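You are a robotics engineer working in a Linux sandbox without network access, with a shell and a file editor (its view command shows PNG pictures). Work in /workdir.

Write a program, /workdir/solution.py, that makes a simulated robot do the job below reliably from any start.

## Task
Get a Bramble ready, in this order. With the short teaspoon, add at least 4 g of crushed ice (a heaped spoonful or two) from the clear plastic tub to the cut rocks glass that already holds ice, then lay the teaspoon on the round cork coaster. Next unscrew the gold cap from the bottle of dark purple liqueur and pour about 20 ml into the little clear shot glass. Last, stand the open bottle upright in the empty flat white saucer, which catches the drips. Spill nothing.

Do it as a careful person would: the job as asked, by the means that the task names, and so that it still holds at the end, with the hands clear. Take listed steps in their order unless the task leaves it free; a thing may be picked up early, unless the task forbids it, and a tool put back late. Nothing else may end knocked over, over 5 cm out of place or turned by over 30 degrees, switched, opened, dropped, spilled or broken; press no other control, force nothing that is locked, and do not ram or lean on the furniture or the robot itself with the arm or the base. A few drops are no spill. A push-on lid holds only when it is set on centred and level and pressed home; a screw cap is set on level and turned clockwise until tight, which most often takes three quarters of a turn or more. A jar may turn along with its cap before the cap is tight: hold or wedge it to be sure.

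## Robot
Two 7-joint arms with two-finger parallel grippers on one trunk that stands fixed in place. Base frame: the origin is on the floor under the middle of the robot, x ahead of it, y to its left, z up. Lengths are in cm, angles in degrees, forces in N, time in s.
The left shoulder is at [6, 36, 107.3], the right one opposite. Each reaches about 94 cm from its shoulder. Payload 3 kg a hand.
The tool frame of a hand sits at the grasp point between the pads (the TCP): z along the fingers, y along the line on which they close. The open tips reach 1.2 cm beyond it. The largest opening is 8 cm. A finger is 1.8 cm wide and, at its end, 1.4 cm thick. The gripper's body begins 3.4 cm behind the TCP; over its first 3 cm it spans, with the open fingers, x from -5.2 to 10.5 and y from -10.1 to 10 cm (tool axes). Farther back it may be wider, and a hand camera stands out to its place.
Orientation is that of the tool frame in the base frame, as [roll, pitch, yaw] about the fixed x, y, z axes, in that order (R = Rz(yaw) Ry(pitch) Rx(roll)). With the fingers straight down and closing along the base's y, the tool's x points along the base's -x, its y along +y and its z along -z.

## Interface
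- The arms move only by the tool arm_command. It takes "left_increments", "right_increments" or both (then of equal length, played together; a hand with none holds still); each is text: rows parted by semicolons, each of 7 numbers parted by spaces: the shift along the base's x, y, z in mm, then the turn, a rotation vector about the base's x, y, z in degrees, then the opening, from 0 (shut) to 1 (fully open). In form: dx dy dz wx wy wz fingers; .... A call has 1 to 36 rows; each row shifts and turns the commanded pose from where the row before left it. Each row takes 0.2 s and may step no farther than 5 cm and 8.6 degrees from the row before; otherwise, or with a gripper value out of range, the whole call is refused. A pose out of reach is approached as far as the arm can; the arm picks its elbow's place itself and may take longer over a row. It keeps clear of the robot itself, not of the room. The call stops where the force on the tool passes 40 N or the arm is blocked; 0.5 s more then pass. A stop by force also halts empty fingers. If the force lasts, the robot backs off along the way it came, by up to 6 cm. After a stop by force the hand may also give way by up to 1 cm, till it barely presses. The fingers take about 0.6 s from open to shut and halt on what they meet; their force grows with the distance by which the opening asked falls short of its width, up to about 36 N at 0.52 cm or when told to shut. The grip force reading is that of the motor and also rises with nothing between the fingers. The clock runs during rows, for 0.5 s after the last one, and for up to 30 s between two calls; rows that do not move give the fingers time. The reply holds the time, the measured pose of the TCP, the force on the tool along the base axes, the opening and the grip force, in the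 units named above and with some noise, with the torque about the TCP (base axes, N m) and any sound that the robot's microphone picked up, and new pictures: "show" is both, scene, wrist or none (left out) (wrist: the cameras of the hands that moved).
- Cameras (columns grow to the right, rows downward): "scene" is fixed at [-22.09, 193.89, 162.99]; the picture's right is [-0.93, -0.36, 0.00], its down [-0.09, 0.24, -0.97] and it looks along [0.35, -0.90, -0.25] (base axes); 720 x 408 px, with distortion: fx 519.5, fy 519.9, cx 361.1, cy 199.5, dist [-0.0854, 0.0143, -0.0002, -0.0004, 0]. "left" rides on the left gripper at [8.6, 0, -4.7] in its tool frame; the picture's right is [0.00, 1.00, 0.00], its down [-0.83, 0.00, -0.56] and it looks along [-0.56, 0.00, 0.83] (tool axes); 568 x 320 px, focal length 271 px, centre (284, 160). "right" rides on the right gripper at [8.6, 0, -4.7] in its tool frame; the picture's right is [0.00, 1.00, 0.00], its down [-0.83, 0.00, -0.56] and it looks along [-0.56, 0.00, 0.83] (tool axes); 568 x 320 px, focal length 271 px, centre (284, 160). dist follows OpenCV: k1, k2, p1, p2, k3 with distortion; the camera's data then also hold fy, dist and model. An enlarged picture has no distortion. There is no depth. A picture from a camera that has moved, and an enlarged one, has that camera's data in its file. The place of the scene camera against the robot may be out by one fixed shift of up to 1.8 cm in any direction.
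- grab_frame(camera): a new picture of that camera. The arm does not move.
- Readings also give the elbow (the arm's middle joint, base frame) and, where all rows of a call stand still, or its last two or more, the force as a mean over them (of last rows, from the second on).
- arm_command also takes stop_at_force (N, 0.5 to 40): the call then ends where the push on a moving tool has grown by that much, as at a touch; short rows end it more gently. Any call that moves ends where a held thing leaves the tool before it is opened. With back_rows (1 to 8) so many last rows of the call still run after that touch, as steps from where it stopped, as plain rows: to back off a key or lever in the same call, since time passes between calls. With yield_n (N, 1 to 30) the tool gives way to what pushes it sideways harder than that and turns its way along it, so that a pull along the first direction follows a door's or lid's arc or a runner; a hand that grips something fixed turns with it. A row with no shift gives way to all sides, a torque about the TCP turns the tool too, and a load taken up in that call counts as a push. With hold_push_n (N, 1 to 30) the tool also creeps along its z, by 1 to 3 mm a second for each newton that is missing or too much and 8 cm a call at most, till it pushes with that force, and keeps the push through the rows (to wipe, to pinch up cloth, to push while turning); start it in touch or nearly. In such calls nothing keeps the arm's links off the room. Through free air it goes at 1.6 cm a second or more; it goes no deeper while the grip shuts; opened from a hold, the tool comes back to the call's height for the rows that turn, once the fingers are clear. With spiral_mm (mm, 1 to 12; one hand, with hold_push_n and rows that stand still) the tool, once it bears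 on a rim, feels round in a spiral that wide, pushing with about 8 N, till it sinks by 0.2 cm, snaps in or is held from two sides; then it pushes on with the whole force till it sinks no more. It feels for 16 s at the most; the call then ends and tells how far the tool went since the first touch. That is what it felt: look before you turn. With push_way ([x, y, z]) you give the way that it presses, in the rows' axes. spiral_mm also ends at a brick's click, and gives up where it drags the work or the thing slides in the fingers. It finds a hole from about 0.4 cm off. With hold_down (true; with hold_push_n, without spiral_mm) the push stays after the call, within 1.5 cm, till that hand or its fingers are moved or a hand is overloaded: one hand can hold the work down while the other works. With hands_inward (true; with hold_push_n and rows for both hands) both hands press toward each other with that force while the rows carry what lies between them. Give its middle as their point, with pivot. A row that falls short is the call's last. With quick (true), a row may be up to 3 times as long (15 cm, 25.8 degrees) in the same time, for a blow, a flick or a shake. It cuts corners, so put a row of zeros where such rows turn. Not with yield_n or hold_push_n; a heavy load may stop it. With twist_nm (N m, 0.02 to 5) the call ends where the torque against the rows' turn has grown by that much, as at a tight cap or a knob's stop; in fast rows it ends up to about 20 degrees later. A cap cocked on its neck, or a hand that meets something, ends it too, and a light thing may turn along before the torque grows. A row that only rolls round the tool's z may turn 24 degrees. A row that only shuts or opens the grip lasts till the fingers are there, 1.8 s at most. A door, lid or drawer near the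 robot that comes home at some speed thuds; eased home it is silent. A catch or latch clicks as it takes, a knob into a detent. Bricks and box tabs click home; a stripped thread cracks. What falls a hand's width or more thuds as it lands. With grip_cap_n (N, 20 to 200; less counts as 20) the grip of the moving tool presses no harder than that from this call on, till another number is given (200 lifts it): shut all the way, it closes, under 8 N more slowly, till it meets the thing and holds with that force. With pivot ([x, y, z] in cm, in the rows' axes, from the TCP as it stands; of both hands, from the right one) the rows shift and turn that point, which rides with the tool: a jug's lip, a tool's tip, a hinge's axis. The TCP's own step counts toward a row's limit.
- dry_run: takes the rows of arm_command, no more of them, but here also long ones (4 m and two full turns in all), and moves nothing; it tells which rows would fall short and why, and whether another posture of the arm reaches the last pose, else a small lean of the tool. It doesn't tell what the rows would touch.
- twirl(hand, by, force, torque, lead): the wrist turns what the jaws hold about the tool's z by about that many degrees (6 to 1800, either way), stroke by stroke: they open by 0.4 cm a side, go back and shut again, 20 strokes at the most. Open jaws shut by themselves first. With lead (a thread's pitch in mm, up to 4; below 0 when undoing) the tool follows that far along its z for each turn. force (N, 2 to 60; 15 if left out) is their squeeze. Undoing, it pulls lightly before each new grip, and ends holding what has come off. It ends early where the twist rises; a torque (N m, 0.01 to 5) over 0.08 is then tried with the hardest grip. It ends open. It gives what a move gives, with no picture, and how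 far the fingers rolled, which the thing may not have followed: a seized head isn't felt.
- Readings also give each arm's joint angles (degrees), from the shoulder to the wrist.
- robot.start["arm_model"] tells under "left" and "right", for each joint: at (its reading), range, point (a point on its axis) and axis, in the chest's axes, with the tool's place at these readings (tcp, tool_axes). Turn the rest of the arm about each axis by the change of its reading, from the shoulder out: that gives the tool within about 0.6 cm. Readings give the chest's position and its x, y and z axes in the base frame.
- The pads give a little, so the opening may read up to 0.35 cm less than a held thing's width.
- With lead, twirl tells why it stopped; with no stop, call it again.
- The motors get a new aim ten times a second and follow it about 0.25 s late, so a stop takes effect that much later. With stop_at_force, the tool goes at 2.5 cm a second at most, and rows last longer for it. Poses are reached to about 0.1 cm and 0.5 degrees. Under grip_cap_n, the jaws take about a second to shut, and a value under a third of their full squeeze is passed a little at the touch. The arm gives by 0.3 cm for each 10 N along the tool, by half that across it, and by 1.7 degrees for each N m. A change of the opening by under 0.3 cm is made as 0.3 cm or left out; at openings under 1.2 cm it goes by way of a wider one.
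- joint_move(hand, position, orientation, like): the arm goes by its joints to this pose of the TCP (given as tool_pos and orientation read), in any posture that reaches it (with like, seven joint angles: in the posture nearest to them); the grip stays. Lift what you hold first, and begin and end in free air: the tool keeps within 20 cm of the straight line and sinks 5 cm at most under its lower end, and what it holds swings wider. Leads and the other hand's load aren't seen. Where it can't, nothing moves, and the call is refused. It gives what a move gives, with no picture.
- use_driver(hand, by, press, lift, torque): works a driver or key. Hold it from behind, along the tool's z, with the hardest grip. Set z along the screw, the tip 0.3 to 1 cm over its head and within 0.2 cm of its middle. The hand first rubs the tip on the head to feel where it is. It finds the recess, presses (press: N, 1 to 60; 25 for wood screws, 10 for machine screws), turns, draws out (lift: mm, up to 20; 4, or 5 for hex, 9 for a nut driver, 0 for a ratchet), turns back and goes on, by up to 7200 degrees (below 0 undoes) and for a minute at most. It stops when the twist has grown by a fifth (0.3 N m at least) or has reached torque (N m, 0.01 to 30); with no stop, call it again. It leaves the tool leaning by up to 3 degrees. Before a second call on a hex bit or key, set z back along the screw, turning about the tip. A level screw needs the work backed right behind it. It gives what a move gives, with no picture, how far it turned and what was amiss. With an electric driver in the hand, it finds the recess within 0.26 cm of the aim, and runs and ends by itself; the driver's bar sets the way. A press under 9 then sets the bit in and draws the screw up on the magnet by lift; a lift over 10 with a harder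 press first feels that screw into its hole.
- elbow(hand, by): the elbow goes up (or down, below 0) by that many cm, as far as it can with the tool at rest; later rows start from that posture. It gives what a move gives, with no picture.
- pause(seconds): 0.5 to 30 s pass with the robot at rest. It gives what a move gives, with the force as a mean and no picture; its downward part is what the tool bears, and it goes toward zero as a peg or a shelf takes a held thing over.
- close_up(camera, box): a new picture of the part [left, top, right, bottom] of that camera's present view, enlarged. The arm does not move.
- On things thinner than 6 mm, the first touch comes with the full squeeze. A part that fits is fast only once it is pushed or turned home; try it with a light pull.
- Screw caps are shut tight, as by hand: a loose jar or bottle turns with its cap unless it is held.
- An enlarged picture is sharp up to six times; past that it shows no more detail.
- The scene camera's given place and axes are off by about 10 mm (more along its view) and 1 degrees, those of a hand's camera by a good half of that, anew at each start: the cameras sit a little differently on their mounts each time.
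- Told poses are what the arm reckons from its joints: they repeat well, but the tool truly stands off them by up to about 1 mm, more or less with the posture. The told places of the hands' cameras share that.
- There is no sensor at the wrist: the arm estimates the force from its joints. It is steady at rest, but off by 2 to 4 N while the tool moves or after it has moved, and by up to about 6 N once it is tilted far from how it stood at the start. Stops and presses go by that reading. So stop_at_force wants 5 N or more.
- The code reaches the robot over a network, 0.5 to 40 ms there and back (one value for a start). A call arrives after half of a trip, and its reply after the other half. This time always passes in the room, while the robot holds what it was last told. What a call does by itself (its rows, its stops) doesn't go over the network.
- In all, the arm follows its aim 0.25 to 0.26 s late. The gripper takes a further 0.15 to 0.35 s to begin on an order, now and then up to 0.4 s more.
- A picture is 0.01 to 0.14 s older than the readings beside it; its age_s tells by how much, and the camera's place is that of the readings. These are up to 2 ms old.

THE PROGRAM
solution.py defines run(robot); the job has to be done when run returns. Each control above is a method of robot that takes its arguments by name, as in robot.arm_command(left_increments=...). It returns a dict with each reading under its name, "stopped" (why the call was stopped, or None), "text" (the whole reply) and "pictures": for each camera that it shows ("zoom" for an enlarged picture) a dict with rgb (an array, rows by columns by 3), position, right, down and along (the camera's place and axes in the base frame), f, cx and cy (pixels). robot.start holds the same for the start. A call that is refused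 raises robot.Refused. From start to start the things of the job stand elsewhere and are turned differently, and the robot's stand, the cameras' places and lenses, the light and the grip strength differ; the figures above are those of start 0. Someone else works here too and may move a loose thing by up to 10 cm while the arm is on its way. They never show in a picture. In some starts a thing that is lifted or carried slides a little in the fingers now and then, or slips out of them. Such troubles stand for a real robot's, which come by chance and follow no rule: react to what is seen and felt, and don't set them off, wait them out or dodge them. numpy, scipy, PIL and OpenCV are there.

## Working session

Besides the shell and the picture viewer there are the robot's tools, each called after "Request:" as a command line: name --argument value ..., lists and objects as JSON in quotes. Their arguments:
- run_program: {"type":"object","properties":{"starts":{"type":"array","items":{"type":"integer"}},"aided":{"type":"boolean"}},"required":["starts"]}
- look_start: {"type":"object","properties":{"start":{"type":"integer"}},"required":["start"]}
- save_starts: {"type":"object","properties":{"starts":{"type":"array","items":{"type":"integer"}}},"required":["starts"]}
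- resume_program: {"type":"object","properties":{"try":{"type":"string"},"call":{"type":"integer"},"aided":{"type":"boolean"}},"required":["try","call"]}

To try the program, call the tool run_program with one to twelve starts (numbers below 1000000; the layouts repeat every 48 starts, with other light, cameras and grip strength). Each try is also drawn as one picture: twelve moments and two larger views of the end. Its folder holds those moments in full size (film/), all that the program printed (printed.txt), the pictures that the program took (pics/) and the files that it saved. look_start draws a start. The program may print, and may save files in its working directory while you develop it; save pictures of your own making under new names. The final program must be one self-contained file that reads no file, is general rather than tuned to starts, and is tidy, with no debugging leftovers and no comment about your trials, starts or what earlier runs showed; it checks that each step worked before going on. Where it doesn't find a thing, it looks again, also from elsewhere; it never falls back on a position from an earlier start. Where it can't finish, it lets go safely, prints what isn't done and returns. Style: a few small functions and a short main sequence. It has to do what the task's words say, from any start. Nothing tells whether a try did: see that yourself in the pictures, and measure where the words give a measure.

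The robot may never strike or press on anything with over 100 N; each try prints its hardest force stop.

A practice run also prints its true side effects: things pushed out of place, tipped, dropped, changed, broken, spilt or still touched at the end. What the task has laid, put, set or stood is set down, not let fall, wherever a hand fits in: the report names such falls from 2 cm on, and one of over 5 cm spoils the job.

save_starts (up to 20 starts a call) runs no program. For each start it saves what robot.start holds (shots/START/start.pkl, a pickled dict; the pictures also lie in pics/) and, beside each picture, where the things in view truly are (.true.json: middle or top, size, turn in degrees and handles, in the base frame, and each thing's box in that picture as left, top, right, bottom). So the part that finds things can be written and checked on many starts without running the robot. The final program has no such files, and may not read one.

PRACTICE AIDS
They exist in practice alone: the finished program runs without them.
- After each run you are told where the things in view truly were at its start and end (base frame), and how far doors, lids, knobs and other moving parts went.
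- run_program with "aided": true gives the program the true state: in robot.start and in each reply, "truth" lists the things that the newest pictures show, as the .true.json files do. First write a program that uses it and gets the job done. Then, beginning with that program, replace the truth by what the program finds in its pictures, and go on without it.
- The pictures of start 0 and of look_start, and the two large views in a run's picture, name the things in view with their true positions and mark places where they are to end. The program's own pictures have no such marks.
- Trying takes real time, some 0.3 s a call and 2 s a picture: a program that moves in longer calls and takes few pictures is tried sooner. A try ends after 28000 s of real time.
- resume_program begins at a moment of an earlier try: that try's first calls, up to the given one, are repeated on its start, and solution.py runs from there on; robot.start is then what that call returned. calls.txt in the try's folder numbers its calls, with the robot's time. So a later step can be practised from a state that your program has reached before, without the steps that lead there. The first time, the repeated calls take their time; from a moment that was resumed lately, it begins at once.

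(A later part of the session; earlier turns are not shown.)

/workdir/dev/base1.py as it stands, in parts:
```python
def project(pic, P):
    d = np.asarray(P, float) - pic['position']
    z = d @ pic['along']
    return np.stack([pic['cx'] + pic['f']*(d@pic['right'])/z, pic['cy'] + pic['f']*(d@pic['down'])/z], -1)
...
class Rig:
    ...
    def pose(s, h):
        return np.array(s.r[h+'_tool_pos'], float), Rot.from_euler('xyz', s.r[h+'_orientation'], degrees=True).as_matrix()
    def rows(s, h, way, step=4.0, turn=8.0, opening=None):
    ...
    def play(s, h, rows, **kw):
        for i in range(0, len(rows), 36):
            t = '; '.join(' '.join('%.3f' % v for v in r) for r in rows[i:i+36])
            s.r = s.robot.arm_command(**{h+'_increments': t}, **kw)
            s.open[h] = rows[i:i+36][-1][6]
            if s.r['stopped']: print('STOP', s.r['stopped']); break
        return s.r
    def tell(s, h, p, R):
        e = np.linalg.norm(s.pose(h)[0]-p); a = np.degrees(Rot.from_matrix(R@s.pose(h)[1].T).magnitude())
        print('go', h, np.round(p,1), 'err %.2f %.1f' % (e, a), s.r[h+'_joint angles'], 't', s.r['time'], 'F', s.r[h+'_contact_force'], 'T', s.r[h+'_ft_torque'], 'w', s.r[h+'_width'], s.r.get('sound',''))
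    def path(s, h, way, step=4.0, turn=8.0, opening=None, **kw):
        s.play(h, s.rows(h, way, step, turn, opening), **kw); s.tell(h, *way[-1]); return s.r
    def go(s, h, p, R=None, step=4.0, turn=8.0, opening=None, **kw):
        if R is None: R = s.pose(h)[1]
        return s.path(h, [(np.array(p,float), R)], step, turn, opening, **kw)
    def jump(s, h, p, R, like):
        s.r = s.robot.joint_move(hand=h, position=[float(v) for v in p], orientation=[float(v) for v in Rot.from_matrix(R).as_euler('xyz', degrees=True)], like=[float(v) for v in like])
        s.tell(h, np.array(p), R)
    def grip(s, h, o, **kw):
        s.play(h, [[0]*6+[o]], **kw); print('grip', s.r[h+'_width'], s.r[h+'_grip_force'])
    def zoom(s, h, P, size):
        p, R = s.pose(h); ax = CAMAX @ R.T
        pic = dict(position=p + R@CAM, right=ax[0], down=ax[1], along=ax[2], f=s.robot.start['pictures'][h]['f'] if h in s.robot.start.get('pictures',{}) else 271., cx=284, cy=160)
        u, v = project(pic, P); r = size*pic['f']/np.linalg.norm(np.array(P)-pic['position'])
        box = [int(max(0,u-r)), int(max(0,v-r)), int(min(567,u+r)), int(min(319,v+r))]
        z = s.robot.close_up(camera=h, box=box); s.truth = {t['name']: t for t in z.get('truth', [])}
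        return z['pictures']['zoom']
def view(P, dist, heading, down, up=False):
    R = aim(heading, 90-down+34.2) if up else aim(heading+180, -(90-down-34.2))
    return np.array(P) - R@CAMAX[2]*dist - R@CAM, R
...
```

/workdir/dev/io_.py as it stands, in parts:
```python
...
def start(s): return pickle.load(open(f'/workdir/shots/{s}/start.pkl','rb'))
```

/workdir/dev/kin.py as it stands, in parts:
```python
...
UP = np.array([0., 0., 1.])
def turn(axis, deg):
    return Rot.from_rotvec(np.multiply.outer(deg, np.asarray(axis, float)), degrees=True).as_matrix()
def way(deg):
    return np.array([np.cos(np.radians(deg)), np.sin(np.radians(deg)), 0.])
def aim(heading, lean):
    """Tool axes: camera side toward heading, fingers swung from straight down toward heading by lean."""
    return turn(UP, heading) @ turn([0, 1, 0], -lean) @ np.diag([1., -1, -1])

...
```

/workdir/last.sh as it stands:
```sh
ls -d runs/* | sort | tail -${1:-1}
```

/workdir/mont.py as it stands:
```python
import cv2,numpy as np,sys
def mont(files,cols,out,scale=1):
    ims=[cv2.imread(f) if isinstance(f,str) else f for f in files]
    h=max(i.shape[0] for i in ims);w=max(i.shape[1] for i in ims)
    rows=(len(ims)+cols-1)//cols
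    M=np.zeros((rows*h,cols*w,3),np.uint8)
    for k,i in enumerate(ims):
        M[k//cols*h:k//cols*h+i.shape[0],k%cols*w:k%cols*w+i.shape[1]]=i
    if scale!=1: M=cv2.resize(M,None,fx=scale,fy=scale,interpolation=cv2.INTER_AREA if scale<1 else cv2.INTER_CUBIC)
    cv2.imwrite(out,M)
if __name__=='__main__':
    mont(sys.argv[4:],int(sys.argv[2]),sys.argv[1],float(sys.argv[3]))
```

View /workdir/v/m1.png

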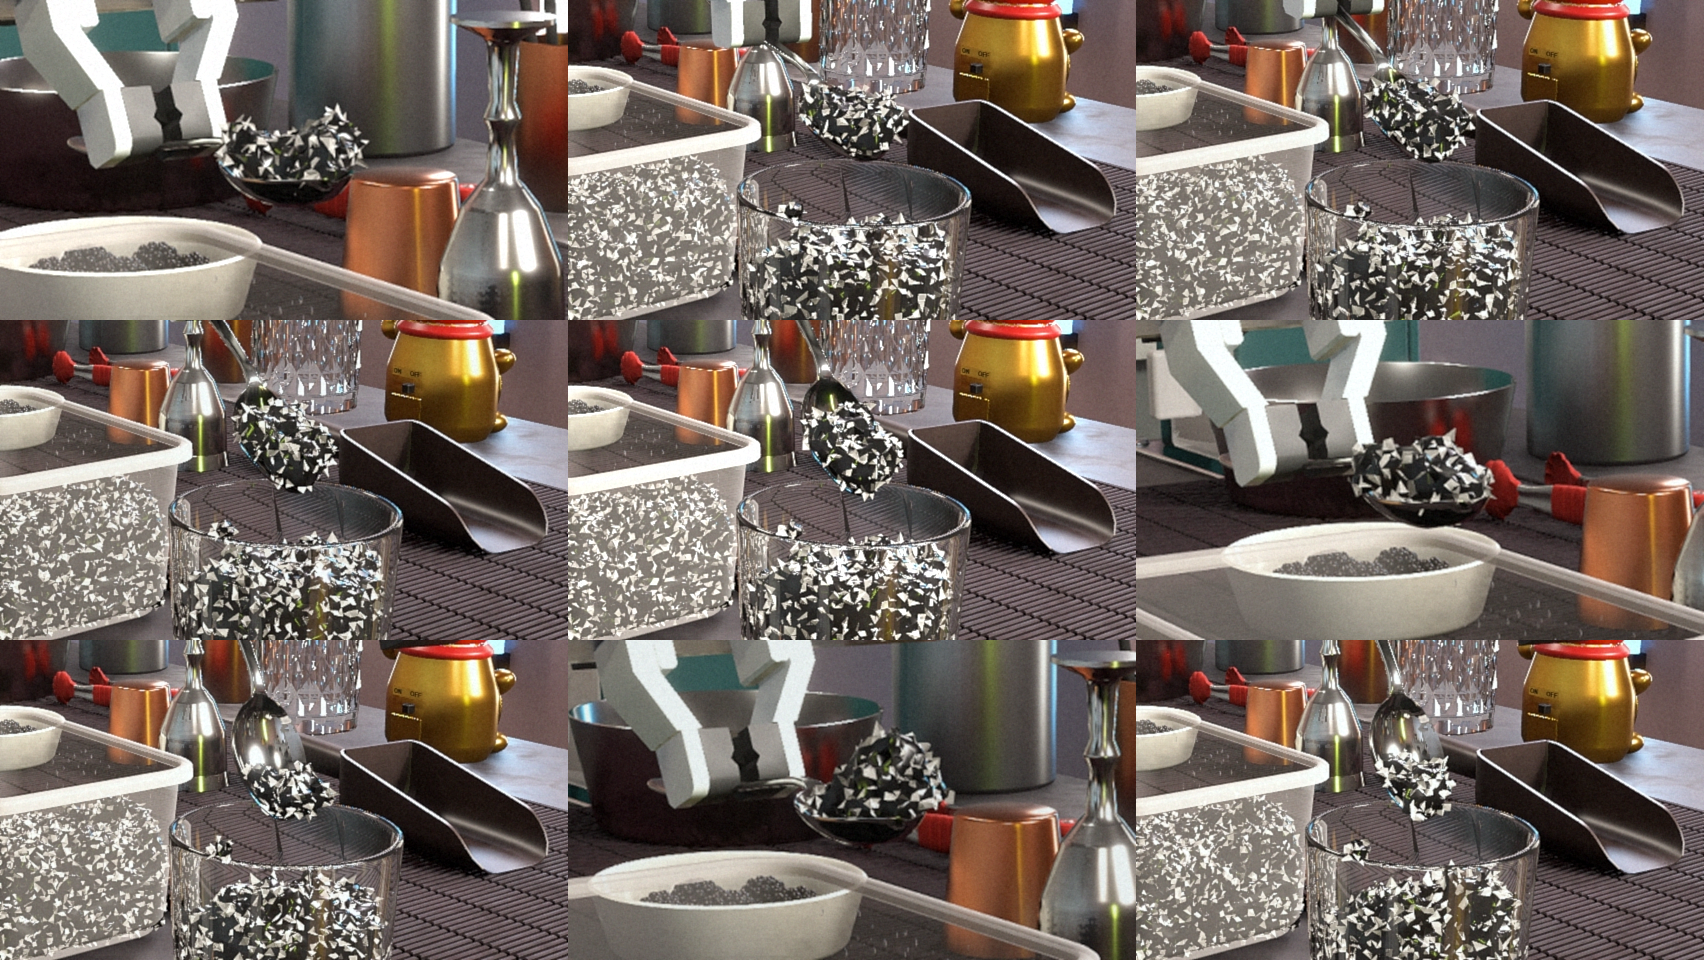

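```bash
cd /workdir; cat > dev/e4.py <<'E'
def run(robot):
    np.set_printoptions(precision=1,suppress=True,linewidth=200)
    g = Rig(robot)
    tub = np.array([72,25,94.3]); rk = np.array([71.7,3.7,94.8]); G=25
    off = aim(0, G).T @ np.array([7.0, 0, -.4])
    def at(b, hd, p):
        R = aim(hd, G-p); return np.array(b) - R@off, R
    g.go('right', *view(tub+[0,-12,5], 52, 45, 15, False))
    for x, h, prof, dump in [(74, 95.1, [(-3.5,2.5,40),(-1.5,-.2,40),(0,-.8,35),(.3,.3,30),(.3,2.5,25)], (70,80)),
                       (71, 94.6, [(-3.5,2.5,40),(-1.5,0,40),(0,-.6,38),(.3,.5,35),(.3,2.5,32)], (80,))]:
        P = lambda s, z, p: at([x, 21.3-s, z], -90, p)
        g.go('left', *P(-3.5, 104, 40))
        g.path('left', [P(s, h+z, p) for s, z, p in prof]+[P(.6, 101, 25), P(.6, 102.5, 0)], step=1, turn=4)
        robot.grab_frame(camera='left')
        g.path('left', [at([rk[0], rk[1], 102.5], -130, 0)], step=1.5, turn=3)
        for p in dump:
            g.path('left', [at([rk[0], rk[1], 102.6], -130, p)], step=1, turn=5)
            g.zoom('right', rk+[0,0,6], 5.5)
        robot.pause(seconds=1); robot.grab_frame(camera='left')
        g.path('left', [at([rk[0], rk[1], 105], -110, 30)])
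    robot.grab_frame(camera='left')
    co = np.array([56.6,33.9,90.6])
    g.go('left', *at([60,34,112], -90, 0))
    hd = -70
    b = co + 3.3*way(hd) + [0,0,1.2]
    g.go('left', *at(b+[0,0,8], hd, 0)); robot.grab_frame(camera='left')
    g.go('left', *at(b+[0,0,1], hd, 0))
    g.go('left', *at(b+[0,0,-.6], hd, 0), step=.2, stop_at_force=5)
    g.grip('left', .35)
    g.go('left', g.pose('left')[0]+[0,0,18]); r=robot.grab_frame(camera='left'); print([t for t in r['truth'] if t['name']=='teaspoon'])
    g.go('left', *view([66,14,90], 32, 0, 65)); robot.grab_frame(camera='left')
E
cat dev/kin.py dev/base1.py dev/e4.py > solution.py
```

```text
(no output)
```

Request:
resume_program --try "runs/006_start0" --call 13 --aided true

```text
start 0: the program ran to its end; ended at 78 s after 32 calls; force stops 0; side effects: none; picture: runs/009_start0/film.png
truly, at the start (base frame, cm): teaspoon middle [56.4, 19.3, 90.7], turned 16.0 degrees; ice tub middle [72.0, 25.0, 94.3], turned 90.0 degrees; cut rocks glass middle [71.7, 3.7, 94.8], turned -85.0 degrees; spare coaster middle [56.6, 33.9, 90.3], turned 150.0 degrees; blackberry liqueur bottle middle [73.4, -16.3, 101.1], turned -77.0 degrees; shot glass middle [61.2, -12.6, 93.0], turned 30.0 degrees; lemon slice dish middle [56.8, -30.1, 90.9], turned -125.0 degrees; lid middle [73.4, -16.3, 111.6], turned -77.0 degrees
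truly, at the end (base frame, cm): teaspoon middle [56.1, 35.2, 91.1], turned -70.0 degrees; ice tub middle [72.0, 25.0, 94.3], turned 90.0 degrees; cut rocks glass middle [71.7, 3.7, 94.8], turned -85.0 degrees; spare coaster middle [56.6, 33.9, 90.3], turned 150.0 degrees; blackberry liqueur bottle middle [73.4, -16.3, 101.1], turned -77.0 degrees; shot glass middle [61.2, -12.6, 93.0], turned 30.0 degrees; lemon slice dish middle [56.8, -30.1, 90.9], turned -125.0 degrees; lid middle [73.4, -16.3, 111.6], turned -77.0 degrees; bar mat middle [93.8, 18.0, 90.5], turned 90.0 degrees; ice scoop middle [97.3, 22.8, 93.3], turned -96.0 degrees; stemmed bell jigger middle [93.5, 37.3, 97.3], turned 90.0 degrees; spirit measure middle [84.5, -17.5, 95.4], turned 90.0 degrees
truly, parts that move: right glass cupboard door turns from 0 (shut) to 108 (open) degrees: 0 at the start, 0 to 0 on the way, 0 at the end
8, 74.7] t 34.9 F [-0.9, 0.8, 3.0] T [0.08, -0.06, 0.14] w 0.6 
go left [ 76.2   9.1 102.9] err 0.15 0.4 [17.3, 56.0, -6.4, 38.5, 27.4, 96.8, 64.0] t 38.2 F [-0.4, 0.4, 1.6] T [-0.06, 0.03, 0.18] w 0.6 
go left [ 73.    5.2 109.3] err 0.07 0.4 [59.4, 36.4, -35.3, 78.2, -26.5, 65.6, 91.0] t 41.5 F [2.7, 1.8, 0.2] T [-0.15, 0.26, 0.04] w 0.6 
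go left [ 72.2   4.3 109.6] err 0.08 0.4 [65.4, 37.5, -39.4, 81.0, -35.7, 65.2, 98.1] t 42.8 F [1.3, 2.2, 0.1] T [-0.04, 0.2, 0.06] w 0.6 
go left [ 73.7   9.2 108.8] err 0.02 0.2 [38.4, 37.0, -24.1, 65.5, 9.4, 80.2, 87.1] t 46.2 F [0.3, 1.2, 1.2] T [-0.19, 0.01, 0.13] w 0.6 
go left [ 71.   29.9 108.8] err 0.14 0.4 [38.0, 22.5, -34.5, 90.7, -2.3, 71.8, 96.4] t 48.0 F [0.1, -0.8, 1.1] T [0.18, -0.05, 0.12] w 0.6 
go left [ 71.   27.7 102.9] err 0.11 0.4 [22.0, 22.4, -24.2, 97.6, 37.0, 67.0, 72.8] t 53.9 F [-2.8, 0.2, 1.3] T [0.12, -0.13, 0.31] w 0.6 
go left [ 76.2   9.1 102.9] err 0.08 0.1 [18.8, 56.8, -11.0, 37.7, 31.5, 97.8, 63.0] t 57.2 F [-1.1, 2.1, 0.6] T [-0.24, 0.09, 0.19] w 0.6 
go left [ 72.2   4.3 109.6] err 0.16 0.3 [69.8, 40.7, -46.7, 80.9, -29.4, 63.8, 95.5] t 61.1 F [-0.2, 2.7, 0.2] T [-0.09, 0.08, -0.21] w 0.6 
go left [ 73.7   9.2 108.8] err 0.12 0.5 [42.0, 38.1, -29.9, 65.3, 13.3, 80.6, 85.0] t 64.7 F [1.2, 1.0, -0.8] T [-0.06, 0.1, 0.14] w 0.6 
go left [ 60.   41.  112.4] err 0.10 0.1 [27.2, 0.0, -40.5, 111.6, 25.0, 75.8, 68.9] t 67.1 F [-1.0, 1.4, 1.8] T [0.01, -0.03, 0.16] w 0.6 
go left [ 55.3  37.4 100.2] err 0.09 0.3 [33.2, -7.4, -40.4, 138.6, 28.1, 44.8, 83.3] t 68.4 F [-0.6, 1.4, 3.1] T [0.04, 0.03, 0.28] w 0.6 
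go left [55.3 37.4 93.2] err 0.09 0.3 [34.0, 3.5, -40.5, 139.3, 43.9, 40.5, 69.1] t 69.3 F [-0.8, 0.8, 0.8] T [0.0, -0.02, 0.17] w 0.6 
STOP stopped in row 9 (left hand): the force on the tool changed by as much as was asked; the commanded pose now lies on the row's line, as far along as the tool got
go left [55.3 37.4 91.6] err 0.50 0.3 [33.6, 5.3, -39.8, 139.4, 46.8, 39.9, 66.6] t 71.6 F [-0.7, 0.7, 1.3] T [0.0, -0.01, 0.24] w 0.6 
grip 2.8 0.0
go left [ 55.4  37.3 110.1] err 0.12 0.0 [28.5, -16.3, -35.1, 132.0, 17.7, 56.4, 94.8] t 74.4 F [-1.1, 0.3, -0.7] T [-0.13, -0.19, 0.08] w 2.8 
[{'name': 'teaspoon', 'centre': [56.1, 35.2, 91.1], 'size': [14.0, 2.9, 1.4], 'yaw': -70.0, 'tilt': 5, 'foot_top_z': [90.1, 92.2], 'handles': [[55.5, 37.1, 91.1]]}]
go left [ 60.2  14.  113. ] err 0.08 0.2 [46.6, 11.5, -28.3, 94.8, 8.2, 84.0, 16.9] t 77.7 F [-1.0, 1.5, -0.2] T [-0.19, 0.0, 0.03] w 2.8
```

```bash
cd /workdir; R=$(sh last.sh); python3 mont.py v/m1.png 4 0.8 $(ls $R/pics/*.png | tail -n 11)
```

```text
(no output)
```

View /workdir/v/m1.png

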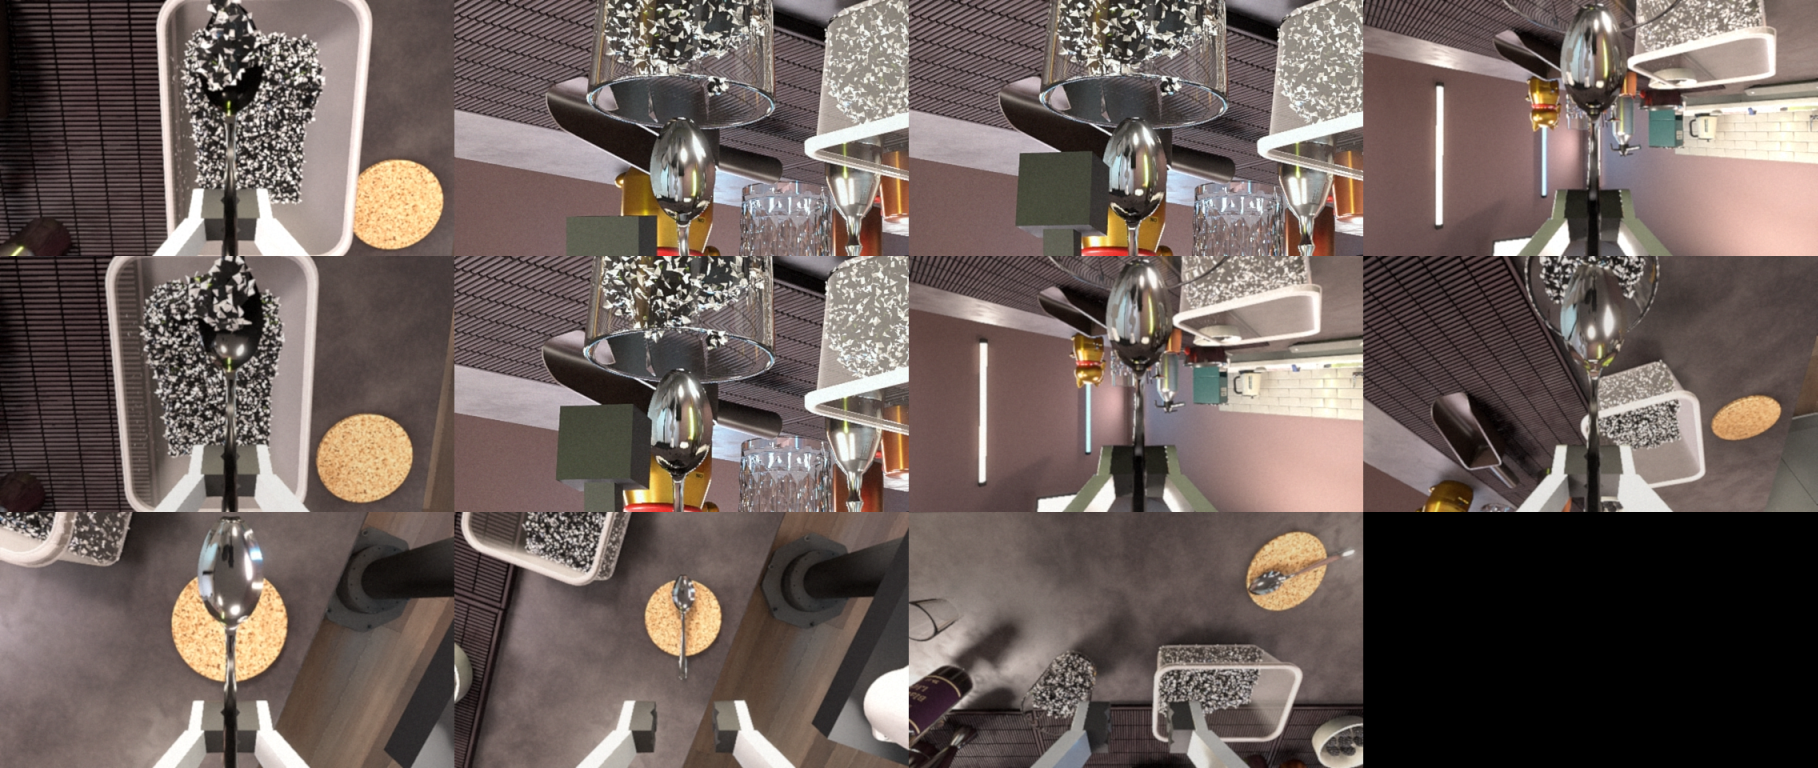

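```bash
cd /workdir; cat > dev/e5.py <<'E'
def run(robot):
    np.set_printoptions(precision=1,suppress=True,linewidth=200)
    g = Rig(robot)
    T = {t['name']: t for t in robot.start['truth']}
    bo = np.array(T['blackberry liqueur bottle']['centre']); sh = np.array(T['shot glass']['centre'])
    def tr(*names):
        for t in g.r['truth']:
            if t['name'].split()[-1] in names: print('    ', t)
    a = 60; R = aim(a, 86)
    p = np.array([bo[0], bo[1], 98.3]) - .3*R[:, 2]
    pre = p - 7*way(a)
    g.jump('right', pre+[0,0,22], R, [-30,15,43,110,103,46,30])
    g.go('right', pre); robot.grab_frame(camera='right')
    g.go('right', p, step=1.5)
    g.grip('right', 0)
    g.go('right', p+[0,0,12], step=1.5); robot.grab_frame(camera='right')
    st = np.array([52, -5, 108.])
    g.go('right', st, aim(a, 86), step=2); tr('bottle', 'lid')
    cap = g.pose('right')[0] + .3*R[:, 2] + [0,0,112.6-98.3]
    g.go('left', cap+[0,6,12], aim(180, 0)); g.go('left', cap+[0,0,6]); robot.grab_frame(camera='left')
    g.go('left', cap+[0,0,-.5], step=1.5, opening=.65); tr('bottle', 'lid')
    for k in range(3):
        g.r = robot.twirl(hand='left', by=-720, force=30, torque=1.5, lead=-3)
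        print(g.r['text'].split('time')[0], {k: v for k, v in g.r.items() if not k.startswith(('left_','right_','chest')) and k not in ('truth','text','pictures')}); g.tell('left', cap, aim(180,0)); tr('bottle', 'lid')
        if g.r['left_width'] < 3.3: break
    g.open['left'] = 0 if g.r['left_width'] < 3.3 else .6
    g.go('left', g.pose('left')[0]+[0,0,6], step=1); robot.grab_frame(camera='left'); tr('bottle', 'lid')
E
cat dev/kin.py dev/base1.py dev/e5.py > solution.py
```

```text
(no output)
```

Request:
run_program --starts '[0]' --aided true

```text
start 0: the program ran to its end; ended at 53 s after 15 calls; force stops 0; side effects: liqueur is still touched; liqueur/cap is still touched; picture: runs/010_start0/film.png
truly, at the start (base frame, cm): teaspoon middle [56.4, 19.3, 90.7], turned 16.0 degrees; ice tub middle [72.0, 25.0, 94.3], turned 90.0 degrees; cut rocks glass middle [71.7, 3.7, 94.8], turned -85.0 degrees; spare coaster middle [56.6, 33.9, 90.3], turned 150.0 degrees; blackberry liqueur bottle middle [73.4, -16.3, 101.1], turned -77.0 degrees; shot glass middle [61.2, -12.6, 93.0], turned 30.0 degrees; lemon slice dish middle [56.8, -30.1, 90.9], turned -125.0 degrees; lid middle [73.4, -16.3, 111.6], turned -77.0 degrees
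truly, at the end (base frame, cm): teaspoon middle [56.4, 19.3, 90.7], turned 16.0 degrees; ice tub middle [72.0, 25.0, 94.3], turned 90.0 degrees; cut rocks glass middle [71.7, 3.7, 94.8], turned -85.0 degrees; spare coaster middle [56.6, 33.9, 90.3], turned 150.0 degrees; blackberry liqueur bottle middle [52.2, -4.7, 111.0], turned -76.0 degrees; shot glass middle [61.2, -12.6, 93.0], turned 30.0 degrees; lemon slice dish middle [56.8, -30.1, 90.9], turned -125.0 degrees; lid middle [52.3, -4.7, 128.4], turned -28.0 degrees; spirit measure middle [84.5, -17.5, 95.4], turned 90.0 degrees; bar spoon middle [81.6, -34.5, 91.4], turned 91.0 degrees; steel shaker middle [89.5, -27.5, 99.8], turned 90.0 degrees
truly, parts that move: top bar drawer unit drawer slides from 0 (shut) to 475 (open) mm: 0 at the start, 0 to 0 on the way, 0 at the end
.6, 24.0, 14.8, 120.1, 108.0, 66.0, 31.9] t 4.8 F [1.2, 0.5, -1.4] T [0.09, 0.05, -0.05] w 8.0 
go right [ 73.3 -16.6  98.3] err 0.07 0.2 [-10.4, 29.4, 17.3, 111.7, 111.5, 59.3, 32.5] t 6.3 F [2.7, -1.9, -0.1] T [-0.17, -0.05, 0.16] w 8.0 
grip 5.78 36.5
go right [ 73.3 -16.6 110.3] err 0.11 0.3 [-10.8, 16.9, 18.2, 112.3, 108.0, 56.2, 45.7] t 10.0 F [1.2, 0.7, -7.7] T [0.08, -0.08, -0.1] w 5.78 
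go right [ 52.  -5. 108.] err 0.14 0.1 [-1.5, -9.2, 27.2, 145.6, 135.8, 54.7, 31.7] t 13.2 F [1.9, 0.3, -6.2] T [-0.13, -0.09, 0.02] w 5.78 
     {'name': 'blackberry liqueur bottle', 'centre': [52.2, -4.8, 110.9], 'size': [6.0, 6.0, 22.3], 'yaw': -77.0, 'tilt': 0, 'foot_top_z': [99.8, 122.1]}
     {'name': 'lid', 'centre': [52.3, -4.8, 121.4], 'size': [3.1, 3.1, 2.0], 'yaw': -77.0, 'tilt': 0, 'foot_top_z': [120.4, 122.4]}
go left [ 52.2   1.3 134.4] err 0.16 0.0 [24.2, 11.4, 15.6, 63.0, -3.2, 106.0, 38.7] t 15.2 F [0.4, 0.8, -0.3] T [0.03, 0.13, 0.03] w 8.0 
go left [ 52.2  -4.7 128.4] err 0.10 0.1 [27.7, 15.0, 17.3, 68.0, -4.5, 97.8, 43.9] t 16.5 F [-0.1, 2.0, 1.8] T [-0.18, 0.16, 0.04] w 8.0 
go left [ 52.2  -4.7 121.9] err 0.06 0.1 [26.5, 11.1, 17.0, 82.9, -3.3, 86.5, 43.4] t 18.8 F [-1.4, 0.9, 0.1] T [-0.06, -0.02, 0.1] w 5.2 
     {'name': 'blackberry liqueur bottle', 'centre': [52.2, -4.7, 111.0], 'size': [6.0, 6.0, 22.3], 'yaw': -77.0, 'tilt': 0, 'foot_top_z': [99.8, 122.1]}
     {'name': 'lid', 'centre': [52.2, -4.7, 121.5], 'size': [3.1, 3.1, 2.0], 'yaw': -77.0, 'tilt': 0, 'foot_top_z': [120.4, 122.5]}
 {'stopped': 'it has come off its thread and is still held', 'time': 51.7, 'fingers rolled': -410.0, 'strokes': 3}
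go left [ 52.2  -4.7 122.4] err 0.37 50.3 [29.6, 11.5, 13.6, 81.0, -3.0, 88.0, 93.4] t 51.7 F [-0.8, 0.7, -0.8] T [-0.1, -0.11, 0.02] w 2.98 
     {'name': 'blackberry liqueur bottle', 'centre': [52.2, -4.7, 111.0], 'size': [6.0, 6.0, 22.3], 'yaw': -76.0, 'tilt': 0, 'foot_top_z': [99.9, 122.2]}
     {'name': 'lid', 'centre': [52.3, -4.7, 122.3], 'size': [3.1, 3.1, 2.0], 'yaw': -28.0, 'tilt': 0, 'foot_top_z': [121.3, 123.4]}
go left [ 52.3  -4.7 128.8] err 0.10 0.0 [30.6, 15.2, 13.9, 66.6, -3.9, 98.7, 93.7] t 53.5 F [-2.0, 0.7, -1.0] T [0.01, -0.09, -0.13] w 2.98 
     {'name': 'blackberry liqueur bottle', 'centre': [52.2, -4.7, 111.0], 'size': [6.0, 6.0, 22.3], 'yaw': -76.0, 'tilt': 0, 'foot_top_z': [99.9, 122.2]}
     {'name': 'lid', 'centre': [52.3, -4.7, 128.4], 'size': [3.1, 3.1, 2.0], 'yaw': -28.0, 'tilt': 0, 'foot_top_z': [127.4, 129.4]}
```

```bash
cd /workdir; R=$(sh last.sh); head -12 $R/printed.txt | cut -c1-200; python3 mont.py v/m1.png 3 1 $(ls $R/pics/*.png | tail -n +4) $R/film/11*; cat $R/calls.txt | tr '\n' ';'
```

```text
go right [ 69.8 -22.6 120.3] err 0.04 0.1 [-16.3, 2.9, 16.1, 117.2, 101.7, 62.0, 57.8] t 3.0 F [1.1, 1.0, -0.2] T [-0.25, -0.02, -0.05] w 8.0 
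go right [ 69.8 -22.6  98.3] err 0.07 0.2 [-15.6, 24.0, 14.8, 120.1, 108.0, 66.0, 31.9] t 4.8 F [1.2, 0.5, -1.4] T [0.09, 0.05, -0.05] w 8.0 
go right [ 73.3 -16.6  98.3] err 0.07 0.2 [-10.4, 29.4, 17.3, 111.7, 111.5, 59.3, 32.5] t 6.3 F [2.7, -1.9, -0.1] T [-0.17, -0.05, 0.16] w 8.0 
grip 5.78 36.5
go right [ 73.3 -16.6 110.3] err 0.11 0.3 [-10.8, 16.9, 18.2, 112.3, 108.0, 56.2, 45.7] t 10.0 F [1.2, 0.7, -7.7] T [0.08, -0.08, -0.1] w 5.78 
go right [ 52.  -5. 108.] err 0.14 0.1 [-1.5, -9.2, 27.2, 145.6, 135.8, 54.7, 31.7] t 13.2 F [1.9, 0.3, -6.2] T [-0.13, -0.09, 0.02] w 5.78 
     {'name': 'blackberry liqueur bottle', 'centre': [52.2, -4.8, 110.9], 'size': [6.0, 6.0, 22.3], 'yaw': -77.0, 'tilt': 0, 'foot_top_z': [99.8, 122.1]}
     {'name': 'lid', 'centre': [52.3, -4.8, 121.4], 'size': [3.1, 3.1, 2.0], 'yaw': -77.0, 'tilt': 0, 'foot_top_z': [120.4, 122.4]}
go left [ 52.2   1.3 134.4] err 0.16 0.0 [24.2, 11.4, 15.6, 63.0, -3.2, 106.0, 38.7] t 15.2 F [0.4, 0.8, -0.3] T [0.03, 0.13, 0.03] w 8.0 
go left [ 52.2  -4.7 128.4] err 0.10 0.1 [27.7, 15.0, 17.3, 68.0, -4.5, 97.8, 43.9] t 16.5 F [-0.1, 2.0, 1.8] T [-0.18, 0.16, 0.04] w 8.0 
go left [ 52.2  -4.7 121.9] err 0.06 0.1 [26.5, 11.1, 17.0, 82.9, -3.3, 86.5, 43.4] t 18.8 F [-1.4, 0.9, 0.1] T [-0.06, -0.02, 0.1] w 5.2 
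     {'name': 'blackberry liqueur bottle', 'centre': [52.2, -4.7, 111.0], 'size': [6.0, 6.0, 22.3], 'yaw': -77.0, 'tilt': 0, 'foot_top_z': [99.8, 122.1]}
1 3.0 s joint_move;2 4.8 s arm_command;3 4.8 s grab_frame;4 6.3 s arm_command;5 7.9 s arm_command;6 10.0 s arm_command;7 10.0 s grab_frame;8 13.2 s arm_command;9 15.2 s arm_command;10 16.5 s arm_command;11 16.5 s grab_frame;12 18.8 s arm_command;13 51.7 s twirl;14 53.5 s arm_command;15 53.5 s grab_frame;
```

View /workdir/v/m1.png

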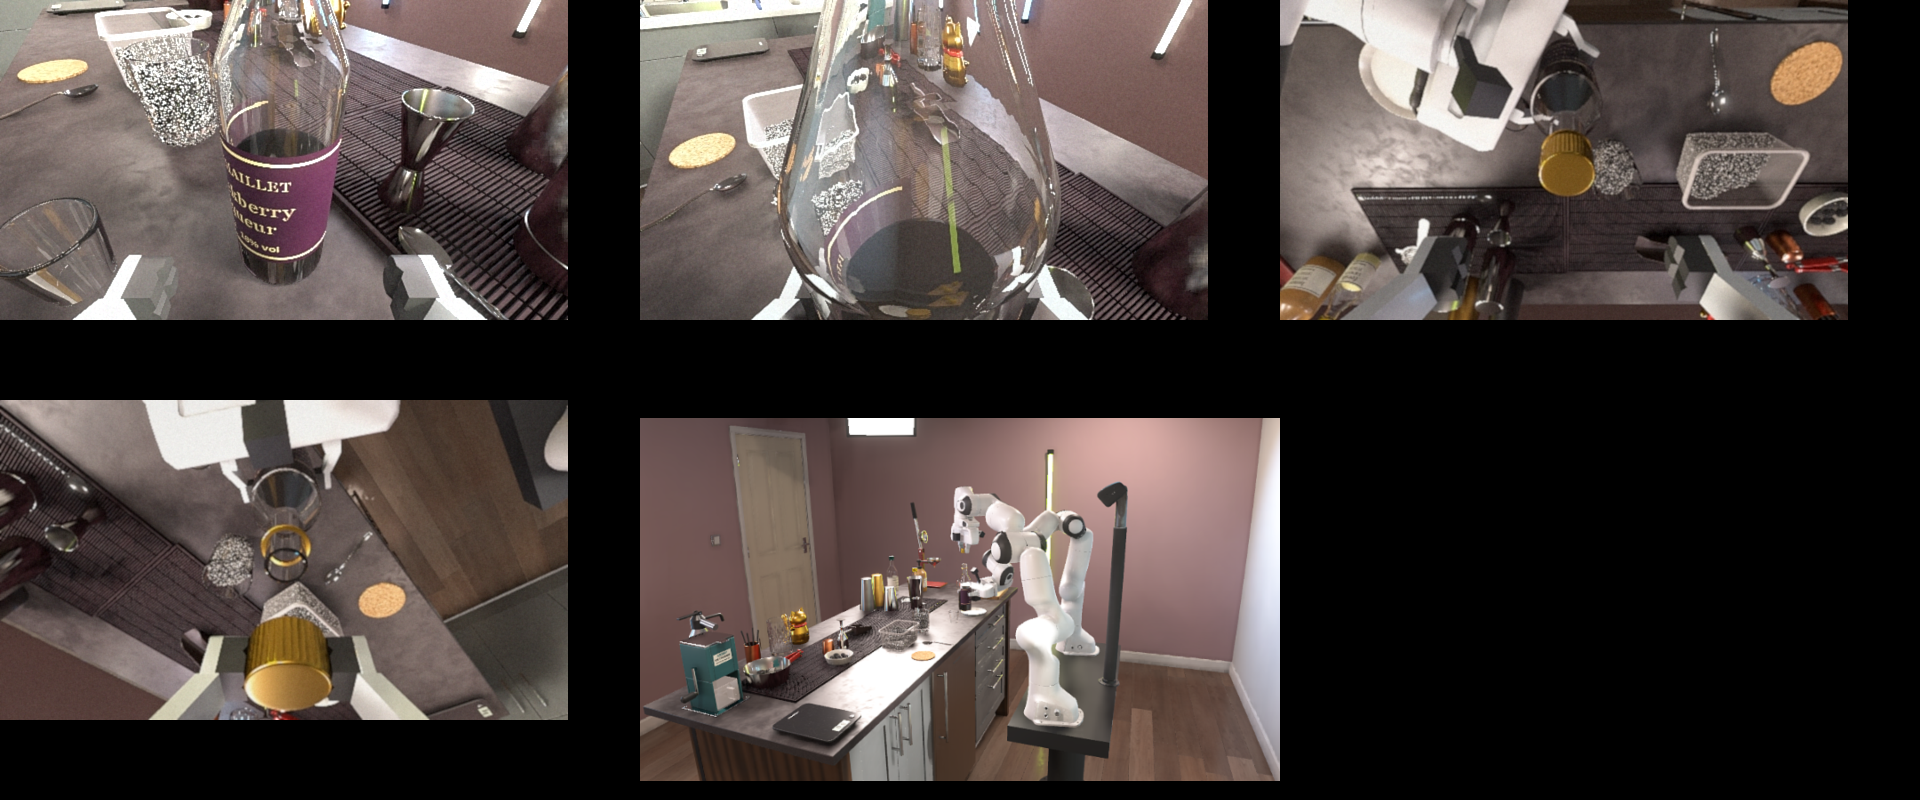

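```bash
cd /workdir; cat > dev/e6.py <<'E'
def run(robot):
    np.set_printoptions(precision=1,suppress=True,linewidth=200)
    g = Rig(robot); g.open['right']=0
    sh = np.array([61.2,-12.6,90.])
    g.go('left', [53,8,125], aim(180,0)); g.go('left', [53,8,93.])
    g.go('left', [53,8,91], step=.3, stop_at_force=5); g.grip('left', .6); g.go('left', [53,10,112])
    lip = aim(0,86).T @ np.array([.3,0,14.1])
    d, a = 100, 60
    def at(th, lift=0):
        R = turn(way(d+90), th) @ aim(a, 86)
        t = np.radians(th)
        L = sh - 1.0*way(d); L[2] = max(98.3, 93+22.3*np.cos(t)+3*np.sin(t)) + lift
        return L - R@lip, R
    g.go('right', *at(0, 7), step=2)
    g.path('right', [at(t, 3) for t in (20,40,60,70)], step=2, turn=5)
    g.go('left', *view(sh+[0,0,3], 27, -30, 18))
    def shot():
        return g.zoom('left', sh+[0,0,5], 6)
    ref = shot()
    def level(pic):
        zs = np.arange(90.5, 96, .05)
        n = np.cross(pic['along'], UP); n /= np.linalg.norm(n)
        P = sh[None,None] + (zs-90)[:,None,None]*UP + np.linspace(-1.2,1.2,13)[None,:,None]*n
        uv = project(pic, P).astype(np.float32)
        a, b = [cv2.remap(p['rgb'], uv[...,0], uv[...,1], 1).mean(2) for p in (pic, ref)]
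        return (np.median((a+5)/(b+5), 1) < .6).sum()*.05
    th = 76; g.go('right', *at(th), step=1, turn=3)
    last = 0
    for k in range(40):
        pic = shot(); L = level(pic)
        print('th', th, 't', g.r['time'], 'dark %.2f' % L, g.r['right_contact_force'], [l for l in g.r['text'].split('\n') if 'sound' in l or 'hear' in l])
        if L > 2.9: break
        if L < .2: th += 1.5
        elif L-last < .2: th += .5
        last = L
        g.play('right', g.rows('right', [at(th)]))
    g.go('right', *at(th-12), step=2, turn=6); print('dark', level(shot()))
    g.path('right', [at(t, 3) for t in (60,40,20,0)], step=2, turn=5); print('dark', level(shot()))
    g.zoom('left', sh+[0,0,3], 3.5); print(g.truth)
E
cat dev/kin.py dev/base1.py dev/e6.py > solution.py
```

```text
(no output)
```

Request:
resume_program --try "runs/010_start0" --call 15 --aided true

```text
start 0: the program ran to its end; ended at 86 s after 38 calls; force stops 1, the hardest at 40 N; side effects: liqueur is still touched; picture: runs/011_start0/film.png
truly, at the start (base frame, cm): teaspoon middle [56.4, 19.3, 90.7], turned 16.0 degrees; ice tub middle [72.0, 25.0, 94.3], turned 90.0 degrees; cut rocks glass middle [71.7, 3.7, 94.8], turned -85.0 degrees; spare coaster middle [56.6, 33.9, 90.3], turned 150.0 degrees; blackberry liqueur bottle middle [73.4, -16.3, 101.1], turned -77.0 degrees; shot glass middle [61.2, -12.6, 93.0], turned 30.0 degrees; lemon slice dish middle [56.8, -30.1, 90.9], turned -125.0 degrees; lid middle [73.4, -16.3, 111.6], turned -77.0 degrees
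truly, at the end (base frame, cm): teaspoon middle [56.4, 19.3, 90.7], turned 16.0 degrees; ice tub middle [72.0, 25.0, 94.3], turned 90.0 degrees; cut rocks glass middle [71.7, 3.7, 94.8], turned -85.0 degrees; spare coaster middle [56.6, 33.9, 90.3], turned 150.0 degrees; blackberry liqueur bottle middle [61.2, -13.9, 106.9], turned -75.0 degrees; shot glass middle [60.5, -8.6, 93.0], turned 30.0 degrees; lemon slice dish middle [56.8, -30.1, 90.9], turned -125.0 degrees; lid middle [53.1, 8.1, 91.0], turned -77.0 degrees; spirit measure middle [84.5, -17.5, 95.4], turned 90.0 degrees; bar spoon middle [81.6, -34.5, 91.4], turned 91.0 degrees; steel shaker middle [89.5, -27.5, 99.8], turned 90.0 degrees; bar mat middle [94.8, -27.3, 90.5], turned 90.0 degrees; small shaker tin middle [102.5, -21.5, 97.4], turned 90.0 degrees
truly, parts that move: top bar drawer unit drawer slides from 0 (shut) to 475 (open) mm: 0 at the start, 0 to 0 on the way, 0 at the end
89.5 t 78.6 dark 0.00 [1.3, -1.3, -6.0] []
th 91.0 t 79.7 dark 2.30 [-0.1, 1.1, -6.2] []
th 91.0 t 80.5 dark 2.90 [0.2, 0.7, -4.8] []
go right [ 63.6 -27.3  97.7] err 0.07 0.2 [4.0, 9.0, 13.9, 131.0, 87.8, -2.4, 13.8] t 81.8 F [0.9, -0.7, -5.1] T [-0.07, -0.11, -0.01] w 5.77 
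dark 3.3000000000000003
go right [ 61.2 -13.8 104.2] err 0.03 0.2 [0.0, 5.8, 9.8, 135.8, 120.3, 62.8, 31.9] t 85.7 F [2.9, -0.8, -2.6] T [-0.14, -0.16, 0.22] w 5.77 
dark 0.35000000000000003
{'teaspoon': {'name': 'teaspoon', 'centre': [56.4, 19.3, 90.7], 'size': [14.0, 2.9, 1.4], 'yaw': 16.0, 'tilt': 0, 'foot_top_z': [90.0, 91.4], 'handles': [[54.5, 18.8, 90.7]]}, 'ice tub': {'name': 'ice tub', 'centre': [72.0, 25.0, 94.3], 'size': [17.8, 12.6, 8.6], 'yaw': 90.0, 'tilt': 0, 'foot_top_z': [90.0, 98.6]}, 'cut rocks glass': {'name': 'cut rocks glass', 'centre': [71.7, 3.7, 94.8], 'size': [8.2, 8.2, 9.6], 'yaw': -85.0, 'tilt': 0, 'foot_top_z': [90.0, 99.6]}, 'spare coaster': {'name': 'spare coaster', 'centre': [56.6, 33.9, 90.3], 'size': [10.0, 10.0, 0.6], 'yaw': 150.0, 'tilt': 0, 'foot_top_z': [90.0, 90.6]}, 'blackberry liqueur bottle': {'name': 'blackberry liqueur bottle', 'centre': [61.2, -13.9, 106.9], 'size': [6.0, 6.0, 22.3], 'yaw': -75.0, 'tilt': 4, 'foot_top_z': [95.5, 118.3]}, 'shot glass': {'name': 'shot glass', 'centre': [60.5, -8.6, 93.0], 'size': [5.0, 4.9, 6.0], 'yaw': 30.0, 'tilt': 0, 'foot_top_z': [90.0, 96.0]}, 'lemon slice dish': {'name': 'lemon slice dish', 'centre': [56.8, -30.1, 90.9], 'size': [13.6, 13.3, 1.8], 'yaw': -125.0, 'tilt': 0, 'foot_top_z': [90.0, 91.8]}, 'lid': {'name': 'lid', 'centre': [53.1, 8.1, 91.0], 'size': [3.1, 3.1, 2.0], 'yaw': -77.0, 'tilt': 0, 'foot_top_z': [90.0, 92.0]}, 'spirit measure': {'name': 'spirit measure', 'centre': [84.5, -17.5, 95.4], 'size': [4.4, 4.2, 8.8], 'yaw': 90.0, 'tilt': 0, 'foot_top_z': [91.0, 99.8]}, 'bar spoon': {'name': 'bar spoon', 'centre': [81.6, -34.5, 91.4], 'size': [29.0, 2.4, 0.7], 'yaw': 91.0, 'tilt': 0, 'foot_top_z': [91.0, 91.7], 'handles': [[81.7, -38.8, 91.3]]}, 'steel shaker': {'name': 'steel shaker',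 'centre': [89.5, -27.5, 99.8], 'size': [9.2, 9.2, 17.6], 'yaw': 90.0, 'tilt': 0, 'foot_top_z': [91.0, 108.6]}, 'bar mat': {'name': 'bar mat', 'centre': [94.8, -27.3, 90.5], 'size': [45.0, 30.0, 1.0], 'yaw': 90.0, 'tilt': 0, 'foot_top_z': [90.0, 91.0]}, 'small shaker tin': {'name': 'small shaker tin', 'centre': [102.5, -21.5, 97.4], 'size': [8.4, 8.4, 12.8], 'yaw': 90.0, 'tilt': 0, 'foot_top_z': [91.0, 103.8]}}
```

```bash
cd /workdir; R=$(sh last.sh); cat $R/printed.txt | head -40| cut -c1-170; python3 - $R <<'E'
import sys,glob,cv2
from mont import mont
mont([cv2.imread(f)[::-1,::-1][:,110:460] for f in sorted(glob.glob(sys.argv[1]+'/pics/*zoom.png'))][-18:],6,'v/m1.png',.9)
E
```

```text
go left [ 53.   8. 125.] err 0.04 0.4 [20.4, -2.1, 10.2, 94.6, 0.3, 87.4, 30.9] t 55.4 F [-1.1, -0.2, 1.8] T [-0.03, -0.23, 0.15] w 2.98 
STOP stopped in row 8 (left hand): the force on the tool passed its limit at 40 N (the readings are from after the stop); the commanded pose is now the measured one
go left [53.  8. 93.] err 9.50 0.4 [20.1, 2.8, 10.7, 122.3, -0.2, 55.1, 31.3] t 57.5 F [-0.4, 0.5, 1.2] T [-0.05, 0.05, 0.06] w 2.98 
STOP stopped in row 12 (left hand): the force on the tool changed by as much as was asked; the commanded pose now lies on the row's line, as far along as the tool got
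go left [53.  8. 91.] err 8.65 0.2 [20.1, 5.0, 10.6, 124.1, -0.6, 51.2, 31.5] t 60.4 F [0.6, 2.5, -0.6] T [-0.15, -0.08, 0.05] w 2.98 
grip 4.78 0.1
go left [ 53.  10. 112.] err 0.06 0.1 [18.8, -3.7, 9.8, 115.5, 1.2, 68.2, 28.7] t 62.6 F [0.5, 0.7, 0.0] T [-0.16, 0.0, 0.06] w 4.78 
go right [ 61.2 -13.8 108.2] err 0.05 0.2 [-8.7, 1.0, 19.1, 135.5, 118.9, 60.3, 36.8] t 64.5 F [1.4, 1.4, -6.8] T [-0.14, -0.15, -0.06] w 5.77 
go right [ 63.5 -26.7 101.8] err 0.09 0.2 [-5.8, 1.9, 20.5, 134.6, 72.9, 8.0, 33.4] t 68.5 F [1.9, 0.2, -4.4] T [-0.05, 0.27, -0.04] w 5.77 
go left [ 47.3  -4.6 102.9] err 0.05 0.3 [18.6, -0.3, 21.6, 137.4, -50.0, 8.2, 57.7] t 70.5 F [-0.7, 2.1, 0.8] T [-0.09, 0.07, 0.01] w 4.78 
go right [ 63.6 -27.1  98.1] err 0.11 0.4 [-5.2, 8.3, 22.3, 131.9, 83.8, 0.0, 18.8] t 71.8 F [2.2, -0.8, -5.3] T [-0.07, 0.06, 0.05] w 5.77 
th 76 t 71.8 dark 0.00 [2.2, -0.8, -5.3] []
th 77.5 t 72.5 dark 0.00 [2.7, -0.7, -4.8] []
th 79.0 t 73.3 dark 0.00 [1.1, 0.7, -5.1] []
th 80.5 t 74.0 dark 0.00 [0.9, 0.4, -4.6] []
th 82.0 t 74.8 dark 0.00 [1.4, 1.6, -6.6] []
th 83.5 t 75.6 dark 0.00 [1.1, -1.0, -4.7] []
th 85.0 t 76.4 dark 0.00 [1.0, 0.1, -5.2] []
th 86.5 t 77.1 dark 0.00 [2.3, -0.1, -3.4] []
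th 88.0 t 77.8 dark 0.00 [1.0, 1.2, -4.1] []
th 89.5 t 78.6 dark 0.00 [1.3, -1.3, -6.0] []
th 91.0 t 79.7 dark 2.30 [-0.1, 1.1, -6.2] []
th 91.0 t 80.5 dark 2.90 [0.2, 0.7, -4.8] []
go right [ 63.6 -27.3  97.7] err 0.07 0.2 [4.0, 9.0, 13.9, 131.0, 87.8, -2.4, 13.8] t 81.8 F [0.9, -0.7, -5.1] T [-0.07, -0.11, -0.01] w 5.77 
dark 3.3000000000000003
go right [ 61.2 -13.8 104.2] err 0.03 0.2 [0.0, 5.8, 9.8, 135.8, 120.3, 62.8, 31.9] t 85.7 F [2.9, -0.8, -2.6] T [-0.14, -0.16, 0.22] w 5.77 
dark 0.35000000000000003
{'teaspoon': {'name': 'teaspoon', 'centre': [56.4, 19.3, 90.7], 'size': [14.0, 2.9, 1.4], 'yaw': 16.0, 'tilt': 0, 'foot_top_z': [90.0, 91.4], 'handles': [[54.5, 18.8, 90.
```

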